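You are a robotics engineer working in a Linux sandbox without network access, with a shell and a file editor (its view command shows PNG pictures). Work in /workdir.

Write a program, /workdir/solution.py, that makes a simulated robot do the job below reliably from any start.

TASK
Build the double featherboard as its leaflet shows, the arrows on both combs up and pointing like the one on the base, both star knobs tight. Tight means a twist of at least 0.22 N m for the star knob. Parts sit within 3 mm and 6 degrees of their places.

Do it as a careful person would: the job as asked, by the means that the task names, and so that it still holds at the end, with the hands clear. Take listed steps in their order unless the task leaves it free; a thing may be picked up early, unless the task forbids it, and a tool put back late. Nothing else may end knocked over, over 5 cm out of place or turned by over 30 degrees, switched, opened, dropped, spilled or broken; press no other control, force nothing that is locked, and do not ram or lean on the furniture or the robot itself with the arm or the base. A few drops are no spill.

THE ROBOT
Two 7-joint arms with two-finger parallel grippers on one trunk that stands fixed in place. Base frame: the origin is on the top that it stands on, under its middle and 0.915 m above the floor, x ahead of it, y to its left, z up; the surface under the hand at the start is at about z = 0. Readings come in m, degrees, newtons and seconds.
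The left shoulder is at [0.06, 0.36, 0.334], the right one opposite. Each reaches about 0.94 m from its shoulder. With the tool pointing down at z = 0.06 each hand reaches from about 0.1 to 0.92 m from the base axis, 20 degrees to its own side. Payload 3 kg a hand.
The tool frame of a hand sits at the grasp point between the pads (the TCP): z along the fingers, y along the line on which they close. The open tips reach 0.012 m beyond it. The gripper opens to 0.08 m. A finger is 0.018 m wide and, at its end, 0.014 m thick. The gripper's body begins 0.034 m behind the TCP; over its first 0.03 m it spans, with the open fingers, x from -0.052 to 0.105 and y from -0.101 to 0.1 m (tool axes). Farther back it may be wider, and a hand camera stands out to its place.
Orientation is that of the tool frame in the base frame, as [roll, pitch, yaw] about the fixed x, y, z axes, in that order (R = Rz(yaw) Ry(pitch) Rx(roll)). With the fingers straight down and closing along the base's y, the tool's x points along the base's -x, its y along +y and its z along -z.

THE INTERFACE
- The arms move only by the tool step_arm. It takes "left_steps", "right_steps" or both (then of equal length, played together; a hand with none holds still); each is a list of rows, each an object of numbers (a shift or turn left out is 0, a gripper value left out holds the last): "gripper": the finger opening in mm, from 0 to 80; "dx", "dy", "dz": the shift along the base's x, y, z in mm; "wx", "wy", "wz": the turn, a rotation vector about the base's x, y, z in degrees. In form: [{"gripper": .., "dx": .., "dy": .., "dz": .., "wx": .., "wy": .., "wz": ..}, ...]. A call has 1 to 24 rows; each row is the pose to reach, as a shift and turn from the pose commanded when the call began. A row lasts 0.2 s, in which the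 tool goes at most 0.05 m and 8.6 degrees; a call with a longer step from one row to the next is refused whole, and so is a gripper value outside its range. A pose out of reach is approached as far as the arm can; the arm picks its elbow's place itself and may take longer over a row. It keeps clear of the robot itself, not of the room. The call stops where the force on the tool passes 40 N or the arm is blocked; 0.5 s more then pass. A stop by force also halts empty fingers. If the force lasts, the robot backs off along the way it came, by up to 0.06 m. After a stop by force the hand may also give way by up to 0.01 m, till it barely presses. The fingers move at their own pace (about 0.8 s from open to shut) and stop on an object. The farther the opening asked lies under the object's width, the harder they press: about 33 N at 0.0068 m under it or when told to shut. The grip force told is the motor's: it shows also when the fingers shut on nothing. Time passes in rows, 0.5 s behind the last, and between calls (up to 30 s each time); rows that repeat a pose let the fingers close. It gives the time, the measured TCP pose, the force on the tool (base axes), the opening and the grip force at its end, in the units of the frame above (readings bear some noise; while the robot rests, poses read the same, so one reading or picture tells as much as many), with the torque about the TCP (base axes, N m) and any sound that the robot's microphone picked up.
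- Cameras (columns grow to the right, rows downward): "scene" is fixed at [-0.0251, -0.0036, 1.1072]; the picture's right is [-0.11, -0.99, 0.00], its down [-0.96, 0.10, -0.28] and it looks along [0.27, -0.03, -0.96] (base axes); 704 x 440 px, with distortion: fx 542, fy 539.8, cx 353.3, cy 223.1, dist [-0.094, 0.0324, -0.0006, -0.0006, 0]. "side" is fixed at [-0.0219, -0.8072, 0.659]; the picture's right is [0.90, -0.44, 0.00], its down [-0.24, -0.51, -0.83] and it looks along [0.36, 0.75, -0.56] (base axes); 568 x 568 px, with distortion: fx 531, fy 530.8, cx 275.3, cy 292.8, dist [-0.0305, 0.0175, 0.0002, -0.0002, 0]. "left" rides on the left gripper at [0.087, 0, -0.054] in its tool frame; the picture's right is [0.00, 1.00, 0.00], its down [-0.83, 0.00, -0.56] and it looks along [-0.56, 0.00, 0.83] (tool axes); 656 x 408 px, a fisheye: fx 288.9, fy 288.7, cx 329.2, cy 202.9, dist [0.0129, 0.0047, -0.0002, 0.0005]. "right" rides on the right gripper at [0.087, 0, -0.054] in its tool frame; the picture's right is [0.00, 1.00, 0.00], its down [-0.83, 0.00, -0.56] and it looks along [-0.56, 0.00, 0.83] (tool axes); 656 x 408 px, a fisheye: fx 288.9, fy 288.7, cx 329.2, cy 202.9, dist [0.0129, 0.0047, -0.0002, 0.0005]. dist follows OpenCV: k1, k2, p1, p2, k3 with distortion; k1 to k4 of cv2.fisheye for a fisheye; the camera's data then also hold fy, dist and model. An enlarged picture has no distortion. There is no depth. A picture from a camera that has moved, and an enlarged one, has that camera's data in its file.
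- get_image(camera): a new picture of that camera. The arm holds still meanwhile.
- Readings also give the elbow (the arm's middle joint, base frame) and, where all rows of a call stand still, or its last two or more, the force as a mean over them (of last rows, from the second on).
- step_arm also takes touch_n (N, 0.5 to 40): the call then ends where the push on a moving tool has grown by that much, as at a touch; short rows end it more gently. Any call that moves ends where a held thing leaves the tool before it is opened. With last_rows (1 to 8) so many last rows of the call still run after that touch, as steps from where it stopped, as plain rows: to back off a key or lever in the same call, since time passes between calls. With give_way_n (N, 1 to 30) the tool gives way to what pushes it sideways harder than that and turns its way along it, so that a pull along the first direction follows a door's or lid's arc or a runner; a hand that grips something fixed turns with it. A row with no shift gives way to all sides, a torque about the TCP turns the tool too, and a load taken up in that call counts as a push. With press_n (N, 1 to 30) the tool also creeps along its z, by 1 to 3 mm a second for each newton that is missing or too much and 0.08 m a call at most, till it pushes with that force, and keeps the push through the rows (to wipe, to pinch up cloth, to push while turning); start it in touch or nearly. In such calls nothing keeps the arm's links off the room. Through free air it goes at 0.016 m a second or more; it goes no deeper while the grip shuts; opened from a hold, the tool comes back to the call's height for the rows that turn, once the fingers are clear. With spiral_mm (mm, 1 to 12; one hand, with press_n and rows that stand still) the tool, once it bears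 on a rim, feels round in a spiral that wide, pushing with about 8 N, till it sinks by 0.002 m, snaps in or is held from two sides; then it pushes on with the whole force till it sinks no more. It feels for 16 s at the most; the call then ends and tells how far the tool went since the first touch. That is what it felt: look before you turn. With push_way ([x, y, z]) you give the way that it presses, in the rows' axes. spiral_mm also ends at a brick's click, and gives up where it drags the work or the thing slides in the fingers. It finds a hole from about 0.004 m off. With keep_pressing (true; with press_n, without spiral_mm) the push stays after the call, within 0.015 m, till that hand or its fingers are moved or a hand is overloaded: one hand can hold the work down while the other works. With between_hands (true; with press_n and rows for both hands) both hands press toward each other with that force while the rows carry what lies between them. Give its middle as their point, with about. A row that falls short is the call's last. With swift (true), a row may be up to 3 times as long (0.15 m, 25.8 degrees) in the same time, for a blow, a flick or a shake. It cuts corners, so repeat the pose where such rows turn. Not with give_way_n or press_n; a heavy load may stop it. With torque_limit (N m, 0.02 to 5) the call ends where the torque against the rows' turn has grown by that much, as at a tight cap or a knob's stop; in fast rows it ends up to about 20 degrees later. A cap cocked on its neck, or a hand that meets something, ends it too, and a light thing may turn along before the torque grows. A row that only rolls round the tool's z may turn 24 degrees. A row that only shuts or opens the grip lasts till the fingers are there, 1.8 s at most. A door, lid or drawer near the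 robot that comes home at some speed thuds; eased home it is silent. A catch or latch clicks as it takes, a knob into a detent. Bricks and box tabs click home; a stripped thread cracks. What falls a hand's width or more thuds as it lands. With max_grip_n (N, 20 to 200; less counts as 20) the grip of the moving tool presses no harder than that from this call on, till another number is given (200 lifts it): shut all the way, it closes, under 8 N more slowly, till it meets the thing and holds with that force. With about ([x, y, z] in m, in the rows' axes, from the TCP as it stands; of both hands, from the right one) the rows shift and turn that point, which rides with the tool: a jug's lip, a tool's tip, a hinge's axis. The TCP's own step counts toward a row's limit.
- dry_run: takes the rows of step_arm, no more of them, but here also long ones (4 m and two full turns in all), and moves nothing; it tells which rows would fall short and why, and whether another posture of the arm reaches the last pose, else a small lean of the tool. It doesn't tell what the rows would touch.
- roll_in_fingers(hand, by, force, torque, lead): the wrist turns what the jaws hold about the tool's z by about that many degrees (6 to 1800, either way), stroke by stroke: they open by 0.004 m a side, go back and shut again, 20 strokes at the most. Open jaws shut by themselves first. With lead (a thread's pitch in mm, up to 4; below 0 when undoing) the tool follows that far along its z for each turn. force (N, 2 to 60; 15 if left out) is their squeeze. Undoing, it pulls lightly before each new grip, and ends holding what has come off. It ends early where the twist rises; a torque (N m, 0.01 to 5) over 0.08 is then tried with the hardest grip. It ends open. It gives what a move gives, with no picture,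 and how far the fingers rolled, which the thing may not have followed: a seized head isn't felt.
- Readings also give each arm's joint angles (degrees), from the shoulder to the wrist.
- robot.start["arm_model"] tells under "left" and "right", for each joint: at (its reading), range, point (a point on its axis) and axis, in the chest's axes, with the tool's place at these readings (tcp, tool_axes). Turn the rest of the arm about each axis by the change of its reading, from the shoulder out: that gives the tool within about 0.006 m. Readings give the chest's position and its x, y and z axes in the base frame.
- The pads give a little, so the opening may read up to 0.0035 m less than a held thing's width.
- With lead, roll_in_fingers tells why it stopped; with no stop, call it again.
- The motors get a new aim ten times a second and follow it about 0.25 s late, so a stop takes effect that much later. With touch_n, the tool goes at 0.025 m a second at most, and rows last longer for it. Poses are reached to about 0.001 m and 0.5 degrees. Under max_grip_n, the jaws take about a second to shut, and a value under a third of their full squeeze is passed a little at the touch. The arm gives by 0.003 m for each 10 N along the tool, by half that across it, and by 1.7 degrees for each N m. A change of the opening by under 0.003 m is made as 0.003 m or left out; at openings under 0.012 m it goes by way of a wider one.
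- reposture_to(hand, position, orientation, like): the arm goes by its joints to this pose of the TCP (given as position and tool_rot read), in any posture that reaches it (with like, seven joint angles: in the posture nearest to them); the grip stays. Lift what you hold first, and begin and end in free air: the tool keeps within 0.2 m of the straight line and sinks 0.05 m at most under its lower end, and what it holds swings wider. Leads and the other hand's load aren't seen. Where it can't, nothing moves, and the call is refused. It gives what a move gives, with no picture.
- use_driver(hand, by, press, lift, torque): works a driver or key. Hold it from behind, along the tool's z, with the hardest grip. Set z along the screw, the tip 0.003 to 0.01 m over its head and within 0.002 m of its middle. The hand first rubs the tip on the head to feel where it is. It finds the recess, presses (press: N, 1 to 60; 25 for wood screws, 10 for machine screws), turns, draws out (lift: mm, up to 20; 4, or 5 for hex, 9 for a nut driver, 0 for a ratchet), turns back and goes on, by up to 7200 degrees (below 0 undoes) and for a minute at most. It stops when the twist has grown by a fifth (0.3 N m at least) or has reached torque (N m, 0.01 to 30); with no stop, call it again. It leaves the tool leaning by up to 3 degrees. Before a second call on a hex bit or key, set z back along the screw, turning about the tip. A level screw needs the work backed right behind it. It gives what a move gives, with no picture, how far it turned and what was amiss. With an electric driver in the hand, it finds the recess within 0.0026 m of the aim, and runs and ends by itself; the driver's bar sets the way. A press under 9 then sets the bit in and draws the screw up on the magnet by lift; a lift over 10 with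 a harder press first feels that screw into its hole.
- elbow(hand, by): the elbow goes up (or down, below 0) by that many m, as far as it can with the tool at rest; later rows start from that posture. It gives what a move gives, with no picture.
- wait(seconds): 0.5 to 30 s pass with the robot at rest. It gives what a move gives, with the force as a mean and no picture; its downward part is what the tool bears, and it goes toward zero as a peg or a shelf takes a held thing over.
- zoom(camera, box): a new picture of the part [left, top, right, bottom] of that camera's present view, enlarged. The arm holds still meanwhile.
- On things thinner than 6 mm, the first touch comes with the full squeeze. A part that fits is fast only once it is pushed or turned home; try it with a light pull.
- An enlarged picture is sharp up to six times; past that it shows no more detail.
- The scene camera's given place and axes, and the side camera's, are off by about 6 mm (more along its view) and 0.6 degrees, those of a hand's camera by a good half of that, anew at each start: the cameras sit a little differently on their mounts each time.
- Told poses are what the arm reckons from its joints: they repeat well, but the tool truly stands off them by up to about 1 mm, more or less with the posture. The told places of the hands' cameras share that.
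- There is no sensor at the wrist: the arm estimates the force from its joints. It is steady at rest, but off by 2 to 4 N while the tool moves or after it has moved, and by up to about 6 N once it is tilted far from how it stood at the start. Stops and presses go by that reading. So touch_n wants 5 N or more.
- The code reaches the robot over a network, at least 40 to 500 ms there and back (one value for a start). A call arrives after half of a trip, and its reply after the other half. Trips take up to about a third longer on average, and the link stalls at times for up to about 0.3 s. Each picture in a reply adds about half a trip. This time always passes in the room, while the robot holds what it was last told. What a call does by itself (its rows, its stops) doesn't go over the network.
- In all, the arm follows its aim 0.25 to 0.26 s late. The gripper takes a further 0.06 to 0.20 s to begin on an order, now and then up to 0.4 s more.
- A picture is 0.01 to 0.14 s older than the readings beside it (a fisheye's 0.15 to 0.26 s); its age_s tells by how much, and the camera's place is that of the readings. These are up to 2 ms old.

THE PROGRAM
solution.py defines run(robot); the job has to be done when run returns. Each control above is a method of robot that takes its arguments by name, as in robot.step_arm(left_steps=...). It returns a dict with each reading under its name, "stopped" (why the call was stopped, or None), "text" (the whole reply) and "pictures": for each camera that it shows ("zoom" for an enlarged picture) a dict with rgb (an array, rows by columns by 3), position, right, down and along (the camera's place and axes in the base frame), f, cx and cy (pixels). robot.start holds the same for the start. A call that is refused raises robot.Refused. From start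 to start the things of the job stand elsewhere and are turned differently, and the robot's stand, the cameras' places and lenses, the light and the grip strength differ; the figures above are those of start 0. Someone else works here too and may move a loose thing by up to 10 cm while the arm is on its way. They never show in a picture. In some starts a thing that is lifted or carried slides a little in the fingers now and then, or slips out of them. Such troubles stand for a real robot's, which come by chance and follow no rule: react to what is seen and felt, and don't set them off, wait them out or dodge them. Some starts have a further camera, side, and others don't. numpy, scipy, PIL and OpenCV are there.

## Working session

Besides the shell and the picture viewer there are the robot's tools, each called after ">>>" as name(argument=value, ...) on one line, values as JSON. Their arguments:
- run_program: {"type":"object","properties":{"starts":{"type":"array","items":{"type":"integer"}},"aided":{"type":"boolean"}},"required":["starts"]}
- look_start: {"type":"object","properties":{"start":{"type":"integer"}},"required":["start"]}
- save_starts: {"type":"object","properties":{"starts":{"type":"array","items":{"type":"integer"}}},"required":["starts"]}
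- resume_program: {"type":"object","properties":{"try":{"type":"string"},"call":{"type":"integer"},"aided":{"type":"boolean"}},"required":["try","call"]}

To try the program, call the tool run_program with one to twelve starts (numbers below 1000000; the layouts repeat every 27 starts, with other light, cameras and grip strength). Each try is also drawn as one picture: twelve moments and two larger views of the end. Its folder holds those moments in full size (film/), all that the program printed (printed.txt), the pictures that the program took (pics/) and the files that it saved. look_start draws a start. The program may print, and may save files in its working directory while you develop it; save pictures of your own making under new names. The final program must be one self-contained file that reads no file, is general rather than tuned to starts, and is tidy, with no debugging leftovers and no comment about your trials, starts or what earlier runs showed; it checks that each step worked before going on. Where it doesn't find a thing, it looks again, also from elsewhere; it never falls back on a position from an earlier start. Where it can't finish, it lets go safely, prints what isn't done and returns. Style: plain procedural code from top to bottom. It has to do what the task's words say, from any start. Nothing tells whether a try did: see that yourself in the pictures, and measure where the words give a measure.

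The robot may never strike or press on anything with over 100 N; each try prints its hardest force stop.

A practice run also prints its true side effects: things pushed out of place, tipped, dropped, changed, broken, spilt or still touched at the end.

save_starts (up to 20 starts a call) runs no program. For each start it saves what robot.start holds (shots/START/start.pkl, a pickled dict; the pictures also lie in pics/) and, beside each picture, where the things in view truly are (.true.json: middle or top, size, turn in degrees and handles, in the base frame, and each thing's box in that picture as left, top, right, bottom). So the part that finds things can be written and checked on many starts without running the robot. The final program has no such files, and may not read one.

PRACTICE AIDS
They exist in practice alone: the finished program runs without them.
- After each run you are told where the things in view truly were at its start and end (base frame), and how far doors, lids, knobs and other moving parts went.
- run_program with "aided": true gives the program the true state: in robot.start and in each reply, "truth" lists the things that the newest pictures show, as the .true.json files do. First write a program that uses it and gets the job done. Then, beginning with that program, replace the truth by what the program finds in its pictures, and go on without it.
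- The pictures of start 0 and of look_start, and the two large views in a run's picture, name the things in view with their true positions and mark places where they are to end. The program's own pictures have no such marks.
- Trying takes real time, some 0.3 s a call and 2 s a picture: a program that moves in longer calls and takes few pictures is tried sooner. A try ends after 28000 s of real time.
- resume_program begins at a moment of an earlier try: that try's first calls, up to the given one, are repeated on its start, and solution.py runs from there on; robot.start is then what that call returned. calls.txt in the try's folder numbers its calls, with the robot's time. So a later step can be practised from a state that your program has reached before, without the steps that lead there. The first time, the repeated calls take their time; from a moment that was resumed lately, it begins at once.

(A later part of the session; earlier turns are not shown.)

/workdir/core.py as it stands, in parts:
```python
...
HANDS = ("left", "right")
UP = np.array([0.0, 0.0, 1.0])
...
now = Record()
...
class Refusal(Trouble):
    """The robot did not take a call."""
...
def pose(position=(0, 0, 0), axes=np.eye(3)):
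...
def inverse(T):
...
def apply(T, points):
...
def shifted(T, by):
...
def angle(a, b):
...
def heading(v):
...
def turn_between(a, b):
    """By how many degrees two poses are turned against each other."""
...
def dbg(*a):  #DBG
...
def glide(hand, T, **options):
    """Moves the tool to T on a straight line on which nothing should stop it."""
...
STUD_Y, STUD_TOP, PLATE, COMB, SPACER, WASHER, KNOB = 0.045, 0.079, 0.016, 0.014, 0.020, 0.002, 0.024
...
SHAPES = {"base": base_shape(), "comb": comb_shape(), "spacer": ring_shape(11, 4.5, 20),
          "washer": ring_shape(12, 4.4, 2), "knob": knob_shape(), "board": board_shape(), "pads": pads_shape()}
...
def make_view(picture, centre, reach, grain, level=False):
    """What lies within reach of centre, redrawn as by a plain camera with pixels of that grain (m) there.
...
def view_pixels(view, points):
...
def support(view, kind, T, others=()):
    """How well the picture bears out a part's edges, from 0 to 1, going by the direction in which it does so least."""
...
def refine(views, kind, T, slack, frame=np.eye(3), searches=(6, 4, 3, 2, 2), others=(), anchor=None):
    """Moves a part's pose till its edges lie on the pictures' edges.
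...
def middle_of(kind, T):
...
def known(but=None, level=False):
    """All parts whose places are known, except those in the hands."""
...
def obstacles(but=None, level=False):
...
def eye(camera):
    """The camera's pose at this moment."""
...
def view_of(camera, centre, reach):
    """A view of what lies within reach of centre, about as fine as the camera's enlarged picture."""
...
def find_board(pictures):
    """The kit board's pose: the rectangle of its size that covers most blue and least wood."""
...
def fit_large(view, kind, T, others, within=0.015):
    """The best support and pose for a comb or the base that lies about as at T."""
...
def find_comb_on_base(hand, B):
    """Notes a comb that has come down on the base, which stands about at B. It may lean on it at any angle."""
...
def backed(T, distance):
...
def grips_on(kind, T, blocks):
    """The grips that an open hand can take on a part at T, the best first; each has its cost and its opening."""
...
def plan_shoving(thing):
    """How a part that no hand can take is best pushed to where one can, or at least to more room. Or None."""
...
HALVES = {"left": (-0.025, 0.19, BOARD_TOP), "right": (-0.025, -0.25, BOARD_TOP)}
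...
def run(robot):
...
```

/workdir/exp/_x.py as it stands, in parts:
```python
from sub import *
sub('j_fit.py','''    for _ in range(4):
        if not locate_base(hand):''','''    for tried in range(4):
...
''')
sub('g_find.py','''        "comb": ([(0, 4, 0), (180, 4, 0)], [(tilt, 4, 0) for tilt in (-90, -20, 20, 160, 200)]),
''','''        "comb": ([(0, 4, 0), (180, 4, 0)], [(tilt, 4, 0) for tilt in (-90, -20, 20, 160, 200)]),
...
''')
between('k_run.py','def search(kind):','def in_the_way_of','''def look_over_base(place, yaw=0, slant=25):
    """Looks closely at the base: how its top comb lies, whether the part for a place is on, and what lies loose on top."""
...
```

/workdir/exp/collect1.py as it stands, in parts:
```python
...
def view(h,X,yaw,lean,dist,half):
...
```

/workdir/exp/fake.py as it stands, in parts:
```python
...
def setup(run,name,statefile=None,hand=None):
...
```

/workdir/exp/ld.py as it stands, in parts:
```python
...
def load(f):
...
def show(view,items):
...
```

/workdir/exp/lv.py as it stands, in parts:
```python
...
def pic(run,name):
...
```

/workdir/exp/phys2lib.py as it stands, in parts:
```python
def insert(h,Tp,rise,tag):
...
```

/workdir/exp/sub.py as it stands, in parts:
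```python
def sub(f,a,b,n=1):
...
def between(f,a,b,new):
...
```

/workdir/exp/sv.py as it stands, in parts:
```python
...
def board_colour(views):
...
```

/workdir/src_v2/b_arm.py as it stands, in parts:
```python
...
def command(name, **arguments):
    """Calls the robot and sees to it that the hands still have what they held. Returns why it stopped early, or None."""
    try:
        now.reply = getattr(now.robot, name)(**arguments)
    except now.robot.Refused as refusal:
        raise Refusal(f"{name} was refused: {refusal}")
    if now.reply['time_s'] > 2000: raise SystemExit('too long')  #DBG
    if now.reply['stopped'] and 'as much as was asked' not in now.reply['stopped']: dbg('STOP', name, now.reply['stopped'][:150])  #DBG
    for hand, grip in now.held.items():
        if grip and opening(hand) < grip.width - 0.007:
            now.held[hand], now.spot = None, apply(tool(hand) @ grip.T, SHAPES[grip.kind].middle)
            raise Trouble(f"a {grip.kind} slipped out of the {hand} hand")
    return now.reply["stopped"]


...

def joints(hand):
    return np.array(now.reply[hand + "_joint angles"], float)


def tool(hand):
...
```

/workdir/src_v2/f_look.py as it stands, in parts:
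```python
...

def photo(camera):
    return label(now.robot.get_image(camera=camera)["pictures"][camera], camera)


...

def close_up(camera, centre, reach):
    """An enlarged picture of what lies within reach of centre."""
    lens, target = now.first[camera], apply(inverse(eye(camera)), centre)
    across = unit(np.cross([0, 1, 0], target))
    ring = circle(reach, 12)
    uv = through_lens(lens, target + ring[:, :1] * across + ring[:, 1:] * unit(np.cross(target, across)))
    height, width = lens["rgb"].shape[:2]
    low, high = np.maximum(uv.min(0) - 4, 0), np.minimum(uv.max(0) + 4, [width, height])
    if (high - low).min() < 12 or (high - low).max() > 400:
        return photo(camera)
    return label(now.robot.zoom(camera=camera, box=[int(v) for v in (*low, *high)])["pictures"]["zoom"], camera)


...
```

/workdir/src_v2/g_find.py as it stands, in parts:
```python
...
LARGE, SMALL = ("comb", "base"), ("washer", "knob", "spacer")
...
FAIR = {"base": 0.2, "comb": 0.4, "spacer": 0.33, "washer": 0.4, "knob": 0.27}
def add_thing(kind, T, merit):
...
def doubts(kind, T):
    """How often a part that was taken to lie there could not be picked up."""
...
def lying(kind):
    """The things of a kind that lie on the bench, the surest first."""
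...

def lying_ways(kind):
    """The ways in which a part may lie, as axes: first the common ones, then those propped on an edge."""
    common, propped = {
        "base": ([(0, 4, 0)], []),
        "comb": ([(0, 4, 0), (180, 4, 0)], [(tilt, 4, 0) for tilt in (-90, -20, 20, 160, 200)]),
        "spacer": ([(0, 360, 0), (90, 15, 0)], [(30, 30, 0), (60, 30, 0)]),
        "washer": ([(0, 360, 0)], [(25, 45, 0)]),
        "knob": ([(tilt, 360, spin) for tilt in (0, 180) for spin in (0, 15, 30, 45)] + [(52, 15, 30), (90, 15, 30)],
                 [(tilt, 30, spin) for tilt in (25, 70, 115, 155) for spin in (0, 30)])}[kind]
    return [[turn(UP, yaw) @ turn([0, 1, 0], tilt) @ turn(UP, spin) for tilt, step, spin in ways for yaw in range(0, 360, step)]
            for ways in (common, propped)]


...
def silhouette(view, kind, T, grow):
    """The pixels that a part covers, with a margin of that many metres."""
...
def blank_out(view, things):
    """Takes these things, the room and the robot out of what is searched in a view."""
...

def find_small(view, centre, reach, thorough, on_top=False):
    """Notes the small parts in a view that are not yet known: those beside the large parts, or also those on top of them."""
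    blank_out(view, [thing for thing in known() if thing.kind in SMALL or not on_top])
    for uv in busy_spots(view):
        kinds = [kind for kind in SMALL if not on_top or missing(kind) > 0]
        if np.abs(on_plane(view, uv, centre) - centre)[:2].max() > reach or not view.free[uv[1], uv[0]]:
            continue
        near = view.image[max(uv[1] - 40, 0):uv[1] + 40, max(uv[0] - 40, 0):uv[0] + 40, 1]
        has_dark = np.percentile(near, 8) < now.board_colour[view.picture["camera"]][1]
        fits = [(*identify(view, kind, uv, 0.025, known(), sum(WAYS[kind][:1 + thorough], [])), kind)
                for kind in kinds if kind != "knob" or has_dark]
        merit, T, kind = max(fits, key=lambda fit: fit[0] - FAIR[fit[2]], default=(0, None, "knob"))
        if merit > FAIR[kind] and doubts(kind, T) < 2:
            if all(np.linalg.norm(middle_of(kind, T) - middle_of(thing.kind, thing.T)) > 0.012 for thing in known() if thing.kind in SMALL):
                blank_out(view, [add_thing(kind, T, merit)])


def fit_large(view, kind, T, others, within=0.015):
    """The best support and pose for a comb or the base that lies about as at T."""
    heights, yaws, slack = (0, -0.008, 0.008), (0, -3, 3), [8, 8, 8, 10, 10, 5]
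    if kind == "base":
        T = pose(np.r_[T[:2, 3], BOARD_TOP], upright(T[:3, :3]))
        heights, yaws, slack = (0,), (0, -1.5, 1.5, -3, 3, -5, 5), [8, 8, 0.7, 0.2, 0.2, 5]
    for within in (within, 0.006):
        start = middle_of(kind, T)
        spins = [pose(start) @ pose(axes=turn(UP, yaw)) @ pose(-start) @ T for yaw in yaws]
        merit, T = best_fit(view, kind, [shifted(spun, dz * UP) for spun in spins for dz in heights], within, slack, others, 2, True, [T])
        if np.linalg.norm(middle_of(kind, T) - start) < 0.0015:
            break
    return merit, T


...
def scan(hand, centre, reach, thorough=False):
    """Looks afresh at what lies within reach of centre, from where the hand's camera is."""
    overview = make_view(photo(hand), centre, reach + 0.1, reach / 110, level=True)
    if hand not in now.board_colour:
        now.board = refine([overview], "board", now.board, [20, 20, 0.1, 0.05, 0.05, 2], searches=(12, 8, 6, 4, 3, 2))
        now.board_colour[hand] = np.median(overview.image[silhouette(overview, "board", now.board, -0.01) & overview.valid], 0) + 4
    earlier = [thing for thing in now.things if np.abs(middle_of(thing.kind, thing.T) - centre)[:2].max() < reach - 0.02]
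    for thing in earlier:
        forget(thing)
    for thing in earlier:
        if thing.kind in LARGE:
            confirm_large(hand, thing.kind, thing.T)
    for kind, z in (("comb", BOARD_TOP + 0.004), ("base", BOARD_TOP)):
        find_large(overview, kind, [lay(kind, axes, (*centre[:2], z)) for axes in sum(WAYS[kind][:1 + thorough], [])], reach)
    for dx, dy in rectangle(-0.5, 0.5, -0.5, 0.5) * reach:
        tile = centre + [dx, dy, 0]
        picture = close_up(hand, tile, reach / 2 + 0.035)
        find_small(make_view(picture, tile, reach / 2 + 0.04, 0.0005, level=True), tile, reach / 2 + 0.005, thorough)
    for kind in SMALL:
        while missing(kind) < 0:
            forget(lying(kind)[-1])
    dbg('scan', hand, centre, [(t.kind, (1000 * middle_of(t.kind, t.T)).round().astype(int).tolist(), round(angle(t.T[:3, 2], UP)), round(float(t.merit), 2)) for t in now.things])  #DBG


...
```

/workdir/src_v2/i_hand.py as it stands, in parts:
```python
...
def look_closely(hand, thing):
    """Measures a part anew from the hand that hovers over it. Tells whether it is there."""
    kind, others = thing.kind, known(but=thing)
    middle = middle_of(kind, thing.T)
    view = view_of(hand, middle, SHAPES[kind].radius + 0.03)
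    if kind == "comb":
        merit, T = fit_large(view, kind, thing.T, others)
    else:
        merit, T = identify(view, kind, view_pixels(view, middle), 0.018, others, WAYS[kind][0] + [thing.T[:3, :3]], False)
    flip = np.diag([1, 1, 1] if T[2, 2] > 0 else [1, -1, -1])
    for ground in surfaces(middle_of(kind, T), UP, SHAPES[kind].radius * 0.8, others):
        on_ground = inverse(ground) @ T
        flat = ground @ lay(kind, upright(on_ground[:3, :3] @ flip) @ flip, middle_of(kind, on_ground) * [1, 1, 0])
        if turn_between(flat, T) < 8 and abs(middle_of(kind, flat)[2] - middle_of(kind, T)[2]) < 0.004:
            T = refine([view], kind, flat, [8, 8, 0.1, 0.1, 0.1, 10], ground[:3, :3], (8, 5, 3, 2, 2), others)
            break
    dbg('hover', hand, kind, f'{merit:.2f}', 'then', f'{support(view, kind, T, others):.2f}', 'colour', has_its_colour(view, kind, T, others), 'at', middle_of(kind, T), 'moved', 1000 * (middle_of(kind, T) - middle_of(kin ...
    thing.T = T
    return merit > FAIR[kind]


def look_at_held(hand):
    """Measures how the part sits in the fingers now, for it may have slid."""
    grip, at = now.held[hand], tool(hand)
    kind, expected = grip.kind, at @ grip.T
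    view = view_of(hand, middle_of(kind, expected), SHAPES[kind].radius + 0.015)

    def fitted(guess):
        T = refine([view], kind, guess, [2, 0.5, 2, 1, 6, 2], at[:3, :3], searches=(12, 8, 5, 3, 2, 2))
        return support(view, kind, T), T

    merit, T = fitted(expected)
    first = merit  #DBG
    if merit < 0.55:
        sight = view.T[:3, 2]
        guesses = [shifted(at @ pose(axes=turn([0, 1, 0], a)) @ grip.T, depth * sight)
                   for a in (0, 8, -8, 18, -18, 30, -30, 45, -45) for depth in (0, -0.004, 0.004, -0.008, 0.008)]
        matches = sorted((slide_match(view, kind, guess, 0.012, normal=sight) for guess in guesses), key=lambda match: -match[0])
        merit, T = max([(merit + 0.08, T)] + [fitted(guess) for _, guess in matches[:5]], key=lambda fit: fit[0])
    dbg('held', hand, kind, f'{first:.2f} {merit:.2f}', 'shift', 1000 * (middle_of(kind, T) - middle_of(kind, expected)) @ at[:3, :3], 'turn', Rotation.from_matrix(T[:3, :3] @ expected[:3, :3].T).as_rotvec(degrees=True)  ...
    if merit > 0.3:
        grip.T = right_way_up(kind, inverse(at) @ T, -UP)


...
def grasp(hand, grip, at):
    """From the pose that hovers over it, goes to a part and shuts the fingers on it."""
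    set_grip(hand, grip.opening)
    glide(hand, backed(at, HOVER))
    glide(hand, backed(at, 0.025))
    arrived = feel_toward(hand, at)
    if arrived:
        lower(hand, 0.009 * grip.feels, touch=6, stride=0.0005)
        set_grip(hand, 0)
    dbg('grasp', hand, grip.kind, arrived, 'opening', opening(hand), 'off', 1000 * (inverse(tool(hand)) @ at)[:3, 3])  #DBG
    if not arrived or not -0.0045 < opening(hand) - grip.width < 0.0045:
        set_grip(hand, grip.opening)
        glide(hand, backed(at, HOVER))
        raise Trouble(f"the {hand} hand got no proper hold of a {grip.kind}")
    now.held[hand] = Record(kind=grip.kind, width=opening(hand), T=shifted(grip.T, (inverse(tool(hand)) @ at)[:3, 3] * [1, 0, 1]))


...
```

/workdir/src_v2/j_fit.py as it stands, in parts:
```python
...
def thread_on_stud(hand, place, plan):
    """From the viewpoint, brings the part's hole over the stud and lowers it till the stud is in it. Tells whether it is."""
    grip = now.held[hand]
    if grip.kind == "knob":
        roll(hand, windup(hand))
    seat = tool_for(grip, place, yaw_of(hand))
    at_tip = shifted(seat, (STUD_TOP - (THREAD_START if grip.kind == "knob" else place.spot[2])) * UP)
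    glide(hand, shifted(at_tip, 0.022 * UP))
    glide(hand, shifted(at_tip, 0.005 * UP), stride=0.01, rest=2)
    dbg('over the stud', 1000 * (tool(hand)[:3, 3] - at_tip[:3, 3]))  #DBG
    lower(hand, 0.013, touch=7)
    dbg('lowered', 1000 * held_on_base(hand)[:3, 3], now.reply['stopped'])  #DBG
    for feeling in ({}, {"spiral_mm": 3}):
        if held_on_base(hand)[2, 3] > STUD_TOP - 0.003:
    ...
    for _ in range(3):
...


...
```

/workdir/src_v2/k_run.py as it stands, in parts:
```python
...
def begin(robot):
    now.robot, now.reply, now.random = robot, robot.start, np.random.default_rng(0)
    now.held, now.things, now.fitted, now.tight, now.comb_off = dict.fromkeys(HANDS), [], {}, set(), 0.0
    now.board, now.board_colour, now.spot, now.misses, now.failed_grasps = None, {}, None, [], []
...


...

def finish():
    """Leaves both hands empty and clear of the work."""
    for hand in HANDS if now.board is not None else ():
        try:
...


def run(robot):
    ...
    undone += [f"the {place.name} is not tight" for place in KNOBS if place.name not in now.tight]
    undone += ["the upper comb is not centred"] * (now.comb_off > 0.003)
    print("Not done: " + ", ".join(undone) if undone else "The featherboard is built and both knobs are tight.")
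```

```bash
cd /workdir; cat > exp/bd.py <<'EOF'
"""Board fit on the first scan picture of every saved run."""
from lv import *
import os,re
def true_board(start):
    j=json.load(open(f'/workdir/shots/{start%27}/pics/'+[f for f in os.listdir(f'/workdir/shots/{start%27}/pics') if 'scene' in f and f.endswith('true.json')][0]))
    return j
if __name__=='__main__':
    print(os.listdir('/workdir/shots/8'),os.listdir('/workdir/shots/8/pics'))
    print(true_board(89))
EOF
cd exp; python3 bd.py | cut -c1-1500; cd ..; ls runs | tr '\n' ' '; for f in runs/0[2-3]*/printed.txt; do echo $f $(grep -m2 -oE 'scan (left|right) \[[^]]*\]' $f); done; python3 - <<'EOF'
import sys; sys.path.insert(0,'/workdir/exp')
from lv import *
now.mount={'left':np.eye(4)}
p=pic('031_start89','004')
v=make_view(p,np.array([0.343,0.234,0.012]),0.32,0.001,level=True)
cv2.imwrite('/workdir/viz/a.png',show(v,[('board',pose([0.36,0.05,0]),())]))
EOF
```

```text
['start.pkl', 'pics'] ['000_scene.png', '000_left.json', '000_left.png', '000_side.true.json', '000_scene.json', '000_scene.true.json', '000_right.true.json', '000_right.png', '000_left.true.json', '000_side.json', '000_right.json', '000_side.png']
{'time_s': 0.0, 'things': [{'name': 'maple featherboard comb', 'centre': [0.285, 0.284, 0.027], 'size': [0.152, 0.056, 0.014], 'yaw': -90.0, 'tilt': 0, 'foot_top_z': [0.02, 0.034], 'box': [224, 160, 296, 204]}, {'name': 'aluminium spacer', 'centre': [0.188, -0.127, 0.011], 'size': [0.022, 0.022, 0.02], 'yaw': 90.0, 'tilt': 90, 'foot_top_z': [-0.005, 0.026], 'box': [410, 281, 422, 293]}, {'name': 'brass washer', 'centre': [0.27, -0.185, 0.021], 'size': [0.024, 0.024, 0.002], 'yaw': -180.0, 'tilt': 0, 'foot_top_z': [0.02, 0.022], 'box': [449, 255, 460, 267]}, {'name': 'maple featherboard comb', 'centre':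 [0.415, 0.284, 0.027], 'size': [0.152, 0.056, 0.014], 'yaw': -90.0, 'tilt': 180, 'foot_top_z': [0.02, 0.034], 'box': [253, 111, 317, 155]}, {'name': 'aluminium spacer', 'centre': [0.193, 0.099, 0.01], 'size': [0.022, 0.022, 0.02], 'yaw': -54.0, 'tilt': 0, 'foot_top_z': [0.0, 0.02], 'box': [316, 243, 326, 254]}, {'name': 'brass washer', 'centre': [0.36, -0.185, 0.021], 'size': [0.024, 0.024, 0.002], 'yaw': -180.0, 'tilt': 0, 'foot_top_z': [0.02, 0.022], 'box': [462, 219, 472, 229]}, {'name': 'star knob', 'centre': [0.424, -0.113, 0.024], 'size': [0.036, 0.039, 0.024], 'yaw': 62.0, 'tilt': 0, 'foot_top_z': [0.012, 0.036], 'box': [437, 178, 455, 196]}, {'name': 'star knob', 'centre': [0.452, -0.039, 0.024], 'size': [0.036, 0.039, 0.024], 'yaw': 97.0, 'tilt': 0, 'foot_top_z': [0.012, 0.036], 'box': [411, 156, 428, 174]}, {'name': 'trivet leaflet', 'centre': [0.631, -0.15, 0.133], '
003_start0 004_start0 005_start0 006_start0 007_start0 008_start0 009_start0 010_start0 011_start0 012_start0 013_start27 014_start27 015_start27 016_start27 017_start27 018_start27 019_start28 019_start30 019_start37 020_start33 020_start35 020_start36 020_start38 020_start40 020_start43 020_start44 020_start49 020_start50 020_start52 021_start27 022_start29 022_start54 023_start56 024_start57 024_start60 025_start57 026_start57 027_start57 028_start57 029_start58 029_start76 029_start79 030_start81 030_start83 030_start88 030_start96 031_start82 031_start89 031_start91 031_start98 runs/020_start33/printed.txt
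runs/020_start35/printed.txt
runs/020_start36/printed.txt
runs/020_start38/printed.txt
runs/020_start40/printed.txt
runs/020_start43/printed.txt
runs/020_start44/printed.txt
runs/020_start49/printed.txt
runs/020_start50/printed.txt
runs/020_start52/printed.txt
runs/021_start27/printed.txt scan left [0.335 0.19 0.012] scan right [ 0.3313 -0.2506 0.012 ]
runs/022_start29/printed.txt scan left [0.331 0.19 0.012] scan right [ 0.3318 -0.2525 0.012 ]
runs/022_start54/printed.txt scan left [0.347 0.186 0.012] scan right [ 0.3489 -0.2499 0.012 ]
runs/023_start56/printed.txt scan left [0.331 0.186 0.012] scan right [ 0.3335 -0.251 0.012 ]
runs/024_start57/printed.txt scan left [0.287 0.234 0.012] scan right [ 0.2782 -0.2018 0.012 ]
runs/024_start60/printed.txt scan left [0.335 0.186 0.012] scan right [ 0.3298 -0.2508 0.012 ]
runs/025_start57/printed.txt
runs/026_start57/printed.txt
runs/027_start57/printed.txt
runs/028_start57/printed.txt
runs/029_start58/printed.txt scan left [0.283 0.286 0.012] scan right [ 0.2837 -0.1521 0.012 ]
runs/029_start76/printed.txt scan left [0.331 0.19 0.012] scan right [ 0.3357 -0.2497 0.012 ]
runs/029_start79/printed.txt scan left [0.283 0.238 0.012] scan right [ 0.2782 -0.2002 0.012 ]
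runs/030_start81/printed.txt scan left [0.327 0.19 0.012] scan right [ 0.3308 -0.2513 0.012 ]
runs/030_start83/printed.txt scan left [0.335 0.19 0.012] scan right [ 0.3294 -0.2517 0.012 ]
runs/030_start88/printed.txt scan left [0.331 0.282 0.012] scan right [ 0.3317 -0.1527 0.012 ]
runs/030_start96/printed.txt scan left [0.335 0.29 0.012] scan right [ 0.3334 -0.1521 0.012 ]
runs/031_start82/printed.txt scan left [0.331 0.182 0.012] scan right [ 0.3327 -0.2508 0.012 ]
runs/031_start89/printed.txt scan left [0.343 0.234 0.012] scan right [ 0.3477 -0.1998 0.012 ]
runs/031_start91/printed.txt scan left [0.331 0.342 0.012] scan right [ 0.331 -0.1017 0.012 ]
runs/031_start98/printed.txt scan left [0.331 0.242 0.012] scan right [ 0.3342 -0.1989 0.012 ]Traceback (most recent call last):
  File "<stdin>", line 6, in <module>
  File "/workdir/exp/ld.py", line 14, in show
    for u in visible_edges(view,kind,T,others)[1]: cv2.circle(im,tuple(u.round().astype(int)),1,(0,0,255),-1)
             ~~~~~~~~~~~~~^^^^^^^^^^^^^^^^^^^^
  File "/workdir/core.py", line 778, in visible_edges
    for part in riders(kind, T):
                ~~~~~~^^^^^^^^^
  File "/workdir/core.py", line 916, in riders
    for part in now.fitted.values() if kind == "base"]
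                ^^^^^^^^^^
AttributeError: 'types.SimpleNamespace' object has no attribute 'fitted'
```

View /workdir/viz/a.png

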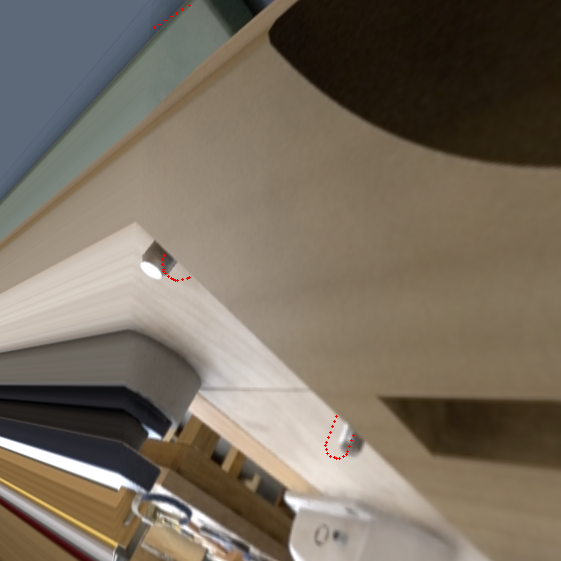

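```bash
cd /workdir; python3 - <<'EOF'
import sys; sys.path.insert(0,'/workdir/exp')
from lv import *
now.mount={'left':np.eye(4)}; now.fitted={}
ims=[]
for run,name,c,b in (('031_start89','004',[0.343,0.234,0.012],[0.36,0.05,0]),('022_start54','004',[0.343,0.186,0.012],[0.36,0.0,0])):
    try: p=pic(run,name)
    except Exception as e: print(e, sorted(glob.glob(f'/workdir/runs/{run}/pics/*.png'))[:8]); continue
    v=make_view(p,np.array(c),0.32,0.001,level=True)
    ims.append(show(v,[('board',pose(b),())]))
cv2.imwrite('/workdir/viz/a.png',np.hstack(ims))
EOF
```

```text
(no output)
```

View /workdir/viz/a.png

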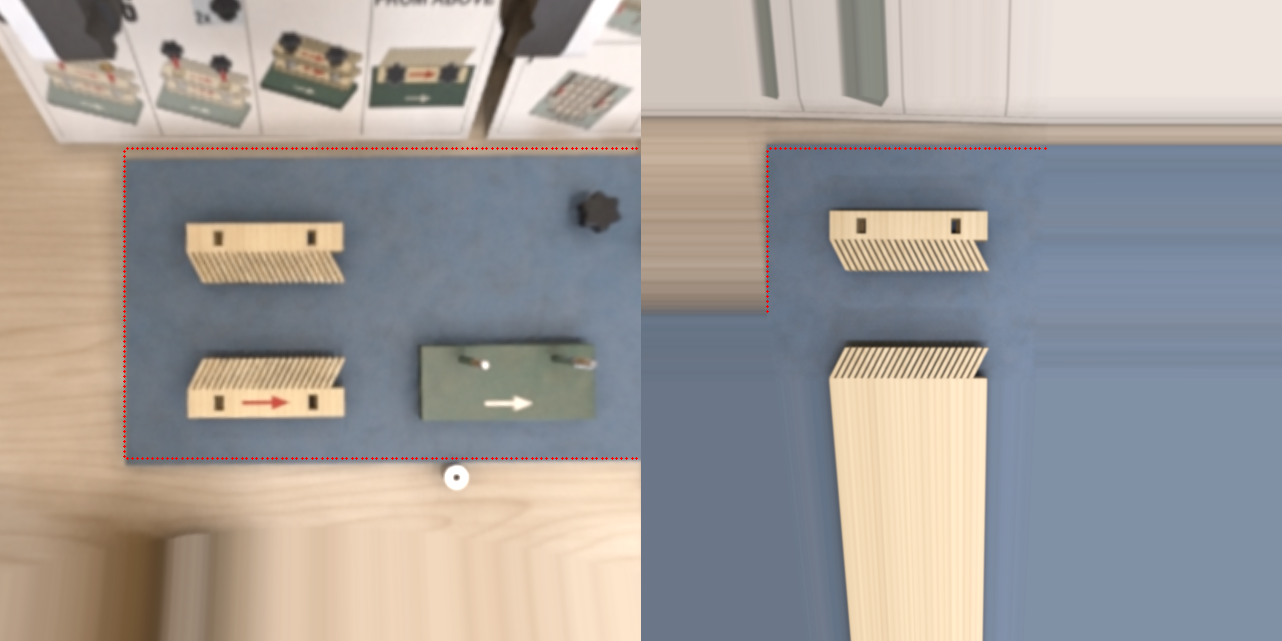

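```bash
cd /workdir; cat > exp/bd.py <<'EOF'
"""Board fit on the first scan pictures of every saved run."""
from lv import *
import os,re
def truth(start):
    for f in glob.glob(f'/workdir/shots/{start%27}/pics/*.true.json'):
        for t in json.load(open(f))['things']:
            if 'kit board' in t['name']: return t
def blue_picture(picture):
    colour=picture['rgb'].astype(np.float32)+4
    blueness=np.log(colour[...,2]/colour[...,0])
    return blueness
ims=[]
for d in sorted(glob.glob('/workdir/runs/02[1-9]*')+glob.glob('/workdir/runs/03*')):
    run=os.path.basename(d); start=int(run.split('start')[1]); pk=sorted(glob.glob(d+'/v*.pkl'))
    if not pk or 'scan left' not in open(d+'/printed.txt').read()[:200]: continue
    st=pickle.load(open(pk[0],'rb')); now.mount=st['mount']; now.fitted={}; now.things=[]
    first={}
    for cam in now.mount:
        p=pic(run,'000_'+cam); p['camera']=cam; first[cam]=p
    B=find_board(first.values()); t=truth(start); tb=np.array(t['centre'][:2]) if t else np.zeros(2)
    out=f'{run} coarse {1000*(B[:2,3]-tb)} {heading(B[:3,0]):.1f}'
    now.board=B; old=B
    for hand,c in HALVES.items():
        f=[f for f in sorted(glob.glob(f'{d}/pics/*_{hand}.png')) if not os.path.basename(f).startswith('000')][0]
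        p=pic(run,os.path.basename(f)[:-4]); p['camera']=hand
        centre=apply(now.board,c)
        v=make_view(p,centre,0.32,0.002,level=True)
        old=refine([v],'board',old,[20,20,0.1,0.05,0.05,2],searches=(12,8,6,4,3,2))
        measure_board(v)
        out+=f' | {hand} old {1000*(old[:2,3]-tb)} new {1000*(now.board[:2,3]-tb)} {heading(now.board[:3,0]):.1f}'
    print(out)
print(t)
EOF
python3 - <<'EOF'
import sys; sys.path.insert(0,'/workdir/exp')
import os; os.chdir('/workdir/exp')
from sub import *
EOF
cat exp/sub.py
```

```text
def sub(f,a,b,n=1):
    f='/workdir/src/'+f
    s=open(f).read(); assert s.count(a)>=1,(f,a); assert n!=1 or s.count(a)==1,(f,a,s.count(a)); open(f,'w').write(s.replace(a,b))
def between(f,a,b,new):
    f='/workdir/src/'+f
    s=open(f).read(); assert s.count(a)==1,(f,a,s.count(a)); i=s.index(a); j=s.index(b,i) if b else len(s); open(f,'w').write(s[:i]+new+s[j:])
```

```bash
cd /workdir/exp; export OMP_NUM_THREADS=1 OPENBLAS_NUM_THREADS=1; python3 - <<'EOF'
from sub import *
sub('g_find.py','''def lying_ways(kind):''','''def measure_board(overview):
    """Fits the kit board's outline to the rim of the blue in a view. Returns the board's colour there."""
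    colour = np.median(overview.image[silhouette(overview, "board", now.board, -0.02) & overview.valid], 0) + 4
    red, _, blue = np.moveaxis(np.log((overview.image + 4) / colour), -1, 0)
    is_blue = cv2.GaussianBlur(100 * (blue - red > -0.22).astype(np.float32), (0, 0), 1)
    rim = Record(**dict(vars(overview), image=np.dstack([is_blue] * 3), noise=1.0))
    now.board = refine([rim], "board", now.board, [20, 20, 0.1, 0.05, 0.05, 2], searches=(16, 12, 8, 6, 4, 3, 2))
    return colour


def lying_ways(kind):''')
between('g_find.py','''        now.board = refine([overview], "board"''','''    earlier = [thing''','''        now.board_colour[hand] = measure_board(overview)
''')
sub('k_run.py','''    undone += ["the upper comb is not centred"] * (now.comb_off > 0.003)
''','''    undone += ["the upper comb is not centred"] if now.comb_off > 0.003 else []
''')
EOF
cd ..; python3 build.py; cd exp; python3 bd.py
```

```text
021_start27 coarse [0. 0.] 0.0 | left old [-3.11 -0.66] new [-3.06 -1.76] -0.2 | right old [0.62 0.41] new [-0.36  1.38] -0.1
022_start29 coarse [-4.  0.] 0.0 | left old [-2.67 -2.56] new [-2.93 -3.3 ] -0.2 | right old [-0.89 -0.81] new [0.59 0.26] -0.5
022_start54 coarse [12. -4.] 0.0 | left old [15.16 -0.05] new [ 0.09 -0.99] -0.1 | right old [15.78  1.5 ] new [-0.19  2.08] -0.1
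023_start56 coarse [-4. -4.] 0.0 | left old [-2.35 -0.95] new [-1.75 -1.87] 0.3 | right old [-2.32  1.42] new [-2.73  2.98] 0.0
024_start57 coarse [312.  44.] 0.0 | left old [304.56  48.09] new [304.93  47.25] -0.2 | right old [299.39  49.03] new [300.51  50.35] 0.0
024_start60 coarse [ 0. -4.] 0.0 | left old [-4.98 -0.87] new [-4.31 -1.97] -0.2 | right old [-1.49 -0.65] new [-0.7  1.1] -0.1
029_start58 coarse [-2. -4.] 0.0 | left old [-1.52 -2.1 ] new [-1.61 -3.28] 0.2 | right old [-2.09  0.58] new [-0.57  1.63] 0.0
029_start76 coarse [-4.  0.] 0.0 | left old [-0.29  0.41] new [-0.3  -0.94] 0.2 | right old [-1.96  0.78] new [-1.11  1.94] -0.2
029_start79 coarse [308.  48.] 0.0 | left old [304.46  49.72] new [304.65  48.59] -0.2 | right old [304.37  53.8 ] new [304.76  55.47] 0.3
031_start82 coarse [-4. -8.] 0.0 | left old [-2.36 -0.84] new [-2.9  -1.48] -0.2 | right old [-1.36  1.46] new [0.24 2.47] -0.5
031_start89 coarse [ 8. -6.] 0.0 | left old [11.11  0.33] new [-4.93 -1.  ] 0.2 | right old [16.31  0.01] new [0.16 0.95] -0.4
031_start91 coarse [-4.  2.] 0.0 | left old [-4.5  -1.65] new [-4.55 -2.98] 0.2 | right old [-2.28 -1.86] new [-4.4  -0.05] 0.0
031_start98 coarse [-4.  2.] 0.0 | left old [-1.74  1.15] new [-1.49 -0.7 ] 0.2 | right old [-2.77  2.37] new [-2.36  3.92] -0.3
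{'name': 'blue kit board', 'centre': [0.36, 0.05, 0.01], 'size': [0.76, 0.31, 0.02], 'yaw': -90.0, 'tilt': 0, 'foot_top_z': [0.0, 0.02], 'box': [156, 189, 396, 500]}
```

```bash
cd /workdir/exp; export OMP_NUM_THREADS=1 OPENBLAS_NUM_THREADS=1; cat > bd2.py <<'EOF'
from lv import *
import os
for run in ('031_start89','031_start91','024_start60','031_start82'):
    d='/workdir/runs/'+run
    st=pickle.load(open(sorted(glob.glob(d+'/v*.pkl'))[0],'rb')); now.mount=st['mount']; now.fitted={}; now.things=[]
    base=[t for t in st['things'] if t.kind=='base'][0]; combs=[t for t in st['things'] if t.kind=='comb']
    files=sorted(glob.glob(d+'/pics/*.png')); files=[f for f in files if not os.path.basename(f).startswith('000')][:5]
    print(run, 'base',1000*middle_of('base',base.T))
    for f in files:
        p=pic(run,os.path.basename(f)[:-4]); p['camera']='left'
        out=[]
        for th in [base]+combs:
            v=make_view(p,middle_of(th.kind,th.T),0.12,0.0007)
            T=refine([v],th.kind,th.T,[8,8,0.1,0.1,0.1,5],searches=(12,8,5,3,2))
            s=support(v,th.kind,T)
            out.append((1000*(T[:2,3]-th.T[:2,3])).round(1).tolist() if s>0.25 else None)
        print('  ',os.path.basename(f),p.get('age_s'),np.round(1000*np.array(p['position']),1),out)
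EOF
python3 bd2.py
```

```text
031_start89 base [288.23  50.26  27.74]
   004_left.png 0.229 [342.1 234.  462.1] [None, [-5.0, -0.4], None]
   005_zoom.png 0.249 [342.6 234.1 462.2] [None, [0.0, -0.0], [-0.0, 0.1]]
   006_zoom.png 0.223 [342.6 234.1 462.2] [None, [-0.1, 0.1], [0.0, 0.0]]
   008_zoom.png 0.23 [342.6 234.1 462.2] [[0.0, -0.0], None, None]
   009_zoom.png 0.239 [342.6 234.1 462.2] [[0.1, 0.0], None, [0.1, -0.1]]
031_start91 base [285.89 149.03  27.78]
   004_left.png 0.227 [331.2 342.5 461.9] [[-2.8, -1.3], [-2.8, -1.3], [-2.7, -1.2]]
   005_zoom.png 0.247 [331.4 342.4 461.9] [None, [0.0, -0.0], [0.0, 0.1]]
   006_zoom.png 0.241 [331.4 342.4 461.9] [None, [-0.1, -0.1], [0.0, -0.0]]
   008_zoom.png 0.238 [331.4 342.4 461.9] [[-0.0, 0.0], None, None]
   009_zoom.png 0.216 [331.4 342.4 461.9] [[-0.0, 0.0], None, [-0.0, -0.0]]
024_start60 base [285.28  -0.57  28.04]
   003_left.png 0.218 [335.  185.7 461.5] [[-2.5, -0.2], [-2.2, -0.0], [-2.5, -0.4]]
   004_zoom.png 0.208 [335.2 185.6 461.5] [None, [-0.0, -0.0], [-0.1, 0.0]]
   006_zoom.png 0.202 [335.2 185.6 461.5] [None, [0.0, 0.1], [0.0, -0.0]]
   007_zoom.png 0.22 [335.2 185.6 461.5] [[-0.0, -0.2], None, None]
   008_zoom.png 0.219 [335.2 185.6 461.5] [[0.1, -0.1], None, [0.0, -0.0]]
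031_start82 base [286.35  -0.31  28.21]
   003_left.png 0.223 [330.4 182.2 461.3] [[-1.6, -0.3], [-1.6, -0.1], [-1.5, 0.1]]
   004_zoom.png 0.211 [330.6 182.1 461.2] [None, [-0.0, -0.0], [-0.0, 0.0]]
   006_zoom.png 0.223 [330.6 182.1 461.2] [None, [0.0, 0.1], [0.0, -0.0]]
   007_zoom.png 0.205 [330.6 182.1 461.2] [[-0.0, 0.0], None, None]
   008_zoom.png 0.225 [330.6 182.1 461.2] [[-0.0, 0.1], None, [-0.0, -0.0]]
```

```bash
cd /workdir/exp; python3 - <<'EOF'
from sub import *
sub('b_arm.py','''        raise Refusal(f"{name} was refused: {refusal}")
''','''        raise Refusal(f"{name} was refused: {refusal}")
    now.is_still = name == "wait"
''')
sub('b_arm.py','''def joints(hand):''','''def settle():
    """Lets the arms come to rest: they creep on after a move, and a picture is older than the readings beside it."""
    if not now.is_still:
        was = [tool(hand) for hand in HANDS]  #DBG
        command("wait", seconds=0.5)
        now.crept = getattr(now, 'crept', []) + [max((round(1000 * float(np.linalg.norm(tool(hand)[:3, 3] - T[:3, 3])), 1), round(float(turn_between(tool(hand), T)), 1)) for hand, T in zip(HANDS, was))]  #DBG


def joints(hand):''')
sub('d_see.py','''def photo(camera):
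''','''def photo(camera):
    settle()
''')
sub('f_look.py' if False else 'd_see.py','''    lens, target = now.first[camera], apply(inverse(eye(camera)), centre)
''','''    settle()
    lens, target = now.first[camera], apply(inverse(eye(camera)), centre)
''') if 'def close_up' in open('/workdir/src/d_see.py').read() else None
EOF
grep -n 'def close_up\|def photo' /workdir/src/*
```

```text
/workdir/src/f_look.py:18:def photo(camera):
/workdir/src/f_look.py:28:def close_up(camera, centre, reach):Traceback (most recent call last):
  File "<stdin>", line 15, in <module>
  File "/workdir/exp/sub.py", line 3, in sub
    s=open(f).read(); assert s.count(a)>=1,(f,a); assert n!=1 or s.count(a)==1,(f,a,s.count(a)); open(f,'w').write(s.replace(a,b))
                             ^^^^^^^^^^^^^
AssertionError: ('/workdir/src/d_see.py', 'def photo(camera):\n')
```

```bash
cd /workdir/exp; python3 - <<'EOF'
from sub import *
sub('f_look.py','''def photo(camera):
''','''def photo(camera):
    settle()
''')
sub('f_look.py','''    lens, target = now.first[camera], apply(inverse(eye(camera)), centre)
''','''    settle()
    lens, target = now.first[camera], apply(inverse(eye(camera)), centre)
''')
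sub('i_hand.py','''    grip, at = now.held[hand], tool(hand)
    kind, expected = grip.kind, at @ grip.T
''','''    settle()
    grip, at = now.held[hand], tool(hand)
    kind, expected = grip.kind, at @ grip.T
''')
sub('i_hand.py','''    glide(hand, backed(at, 0.025))
    arrived''','''    glide(hand, backed(at, 0.025))
    settle()
    arrived''')
sub('j_fit.py','''    glide(hand, shifted(at_tip, 0.022 * UP))
    glide(hand, shifted(at_tip, 0.005 * UP), stride=0.01, rest=2)
''','''    for height in (0.022, 0.005):
        glide(hand, shifted(at_tip, height * UP), stride=0.02 if height > 0.01 else 0.01)
        settle()
''')
sub('k_run.py','''    now.robot, now.reply, now.random = robot, robot.start, np.random.default_rng(0)
''','''    now.robot, now.reply, now.is_still, now.random = robot, robot.start, True, np.random.default_rng(0)
''')
sub('k_run.py','''    finish()
''','''    finish()
    dbg('crept', np.percentile([c[0] for c in now.crept], [50, 90, 100]), np.percentile([c[1] for c in now.crept], [50, 90, 100]), len(now.crept))  #DBG
''')
between('g_find.py','''        if merit > FAIR[kind] and doubts(kind, T) < 2:''','''def fit_large''','''        if T is not None and merit > FAIR[kind] + 0.12 * min(doubts(kind, T), 2) and not is_taken(middle_of(kind, T)):
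            blank_out(view, [add_thing(kind, T, merit)])


''')
sub('g_find.py','''def find_small(''','''def is_taken(spot):
    """Whether a small part that is known, or a stud, fills that spot."""
    studs = [apply(base.T, [0, y, 0]) for base in lying("base") for y in (-STUD_Y, STUD_Y)]
    return (any(np.linalg.norm((spot - stud)[:2]) < 0.012 for stud in studs)
            or any(np.linalg.norm(spot - middle_of(thing.kind, thing.T)) < 0.012 for thing in known() if thing.kind in SMALL))


def find_small(''')
sub('i_hand.py','''    thing.T = T
    return merit > FAIR[kind]
''','''    thing.T = T
    twins = [one for one in others if one.kind == kind and np.linalg.norm(middle_of(kind, one.T) - middle_of(kind, T)) < 0.01]
    return merit > FAIR[kind] and not twins
''')
EOF
cd ..; python3 build.py; sed -n 1,60p exp/c3.py; cat exp/drops.py
```

```text
from fake import *
import core
def case(run,name,state,centre,keep=None):
    hand,full=setup(run,name,state); now.held=dict.fromkeys(HANDS); now.seat={h:pose([0.087,0,-0.054]) for h in HANDS}
    base=lying('base')[0]
    now.things=[t for t in now.things if t is base or np.linalg.norm(t.T[:2,3]-base.T[:2,3])>0.1]
    confirm=fit_large(core.view_of(hand,base.T[:3,3],0.125),'base',base.T,[]); base.T=confirm[1]
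    return hand,base
for run,name,state in (('030_start81','133','v009'),('030_start88','170','v020'),('030_start96','130','v012')):
    hand,base=case(run,name,state,None); t=time.time()
    core.find_comb_on_base(hand,base.T); print(run,round(time.time()-t),'s')
    th=now.things[-1]; t=time.time()
    p=plan_shoving(th); print('  shove',p and (p.hand,p.way*p.distance*1000,p.at[:3,3]*1000,angle(p.at[:3,2],-UP),p.cost),round(time.time()-t),'s')
_thread = thread_on_stud
_run = run
_centre = centre_comb
def thread_on_stud(hand, place, plan):
    todo = now.drops.get(place.name)
    if todo:
        dx, dy = todo.pop(0)
        grip = now.held[hand]
        seat = tool_for(grip, place, yaw_of(hand))
        at = shifted(seat, (STUD_TOP + 0.022 - (THREAD_START if grip.kind == "knob" else place.spot[2])) * UP + [dx, dy, 0])
        glide(hand, at)
        dbg('DROP', place.name, dx, dy)
        now.spot = apply(tool(hand) @ grip.T, SHAPES[grip.kind].middle)
        release(hand, 0.016)
        raise Trouble("dropped on purpose")
    return _thread(hand, place, plan)
def centre_comb(hand, place, lift):
    if place is UPPER_COMB and lift:
        place = Record(spot=np.array([0.0017, 0, 0]))
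    return _centre(hand, place, lift)
def run(robot):
    r = np.random.default_rng(int(abs(robot.start['left_position'][0] * 1e4 + robot.start['right_position'][1] * 1e5)))
    pick = lambda n, lo, hi: [(round(r.uniform(lo, hi), 3), round(r.uniform(-0.015, 0.015), 3)) for _ in range(n)]
    now.drops = {"lower comb": pick(1, 0.025, 0.05) + pick(1, -0.02, 0.025), "upper comb": pick(1, 0.03, 0.07) + pick(1, -0.02, 0.03),
                 "second spacer": pick(1, -0.02, 0.03), "second washer": pick(1, -0.02, 0.03), "first knob": pick(1, -0.02, 0.03)}
    print(now.drops)
    _run(robot)
```

```bash
cd /workdir/exp; export OMP_NUM_THREADS=1 OPENBLAS_NUM_THREADS=1; cat > c3.py <<'EOF'
from fake import *
import core
core.settle=lambda:None
def case(run,name,state,centre,keep=None):
    hand,full=setup(run,name,state); now.held=dict.fromkeys(HANDS); now.seat={h:pose([0.087,0,-0.054]) for h in HANDS}
    base=lying('base')[0]
    now.things=[t for t in now.things if t is base or np.linalg.norm(t.T[:2,3]-base.T[:2,3])>0.1]
    confirm=fit_large(core.view_of(hand,base.T[:3,3],0.125),'base',base.T,[]); base.T=confirm[1]
    return hand,base
ims=[]
for run,name,state in (('030_start81','133','v009'),('030_start88','170','v020'),('030_start96','130','v012')):
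    hand,base=case(run,name,state,None); t=time.time()
    core.find_comb_on_base(hand,base.T); print(run,round(time.time()-t),'s', list(now.fitted))
    th=now.things[-1]; t=time.time()
    P=apply(inverse(base.T)@th.T,SHAPES['comb'].edges[:,:3]); print('  in base frame',1000*P.min(0),1000*P.max(0),(inverse(base.T)@th.T)[:3,:3].round(2).tolist())
    print('  grips',len(grips_on('comb',th.T,obstacles(but=th))))
    p=plan_shoving(th); print('  shove',p and (p.hand,p.way*p.distance*1000,apply(inverse(base.T),p.at[:3,3])*1000,angle(p.at[:3,2],-UP),p.cost),round(time.time()-t),'s')
    v=make_view(core.view_of(hand,base.T[:3,3],0.15).picture,base.T[:3,3]+0.03*UP,0.13,0.0006)
    im=show(v,[('comb',th.T,())])
    if p:
        a,b=view_pixels(v,np.array([p.at[:3,3]-0.012*UP,p.at[:3,3]-0.012*UP+p.way*p.distance])).round().astype(int)
        cv2.arrowedLine(im,tuple(a),tuple(b),(0,255,0),2)
    ims.append(im)
cv2.imwrite('/workdir/viz/a.png',np.hstack(ims))
EOF
python3 c3.py
```

```text
[154] comb on base [(np.float64(0.44), [284, -24, 49], 90), (np.float64(0.42), [284, -25, 49], 90), (np.float64(0.29), [298, -12, 23], 89), (np.float64(0.41), [284, -15, 75], 86), (np.float64(0.11), [292, -20, 62], 73), (np.float64(0.14), [308, -12, 38], 108)]
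030_start81 3 s []
  in base frame [-33.94 -98.64   5.98] [-18.66  55.69  69.14] [[0.01, 0.01, -1.0], [0.05, -1.0, -0.01], [-1.0, -0.05, -0.01]]
  grips 14
  shove ('right', array([80.  ,  0.23,  0.07]), array([-56.52, -22.24,  61.11]), np.float64(0.0), np.float64(-193.81493013309893)) 5 s
[320] comb on base [(np.float64(0.5), [346, 109, 30], 5), (np.float64(0.6), [343, 109, 28], 21), (np.float64(0.37), [348, 109, 31], 15), (np.float64(0.44), [343, 109, 27], 159), (np.float64(0.43), [347, 109, 30], 175), (np.float64(0.6), [344, 109, 27], 20)]
030_start88 5 s []
  in base frame [  5.13 -66.33  -1.72] [62.41 85.66 33.74] [[0.93, 0.0, 0.36], [-0.01, 1.0, 0.01], [-0.36, -0.02, 0.93]]
  grips 0
  shove ('right', array([69.36, 39.87, -0.01]), array([-17.34, -19.11,  36.25]), np.float64(0.0), np.float64(212.58524856118748)) 14 s
[175] comb on base [(np.float64(0.61), [344, 112, 27], 20), (np.float64(0.49), [347, 112, 28], 4), (np.float64(0.45), [344, 112, 27], 160), (np.float64(0.37), [348, 112, 31], 14), (np.float64(0.41), [347, 112, 29], 175), (np.float64(0.32), [347, 112, 34], 157)]
030_start96 5 s []
  in base frame [  5.09 -64.82  -2.07] [63.45 87.66 33.26] [[0.94, 0.01, 0.34], [-0.01, 1.0, 0.02], [-0.34, -0.02, 0.94]]
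  grips 0
  shove ('right', array([34.62, 20.04,  0.01]), array([-17.08, -17.52,  35.95]), np.float64(0.0), np.float64(209.59562796313693)) 21 s
```

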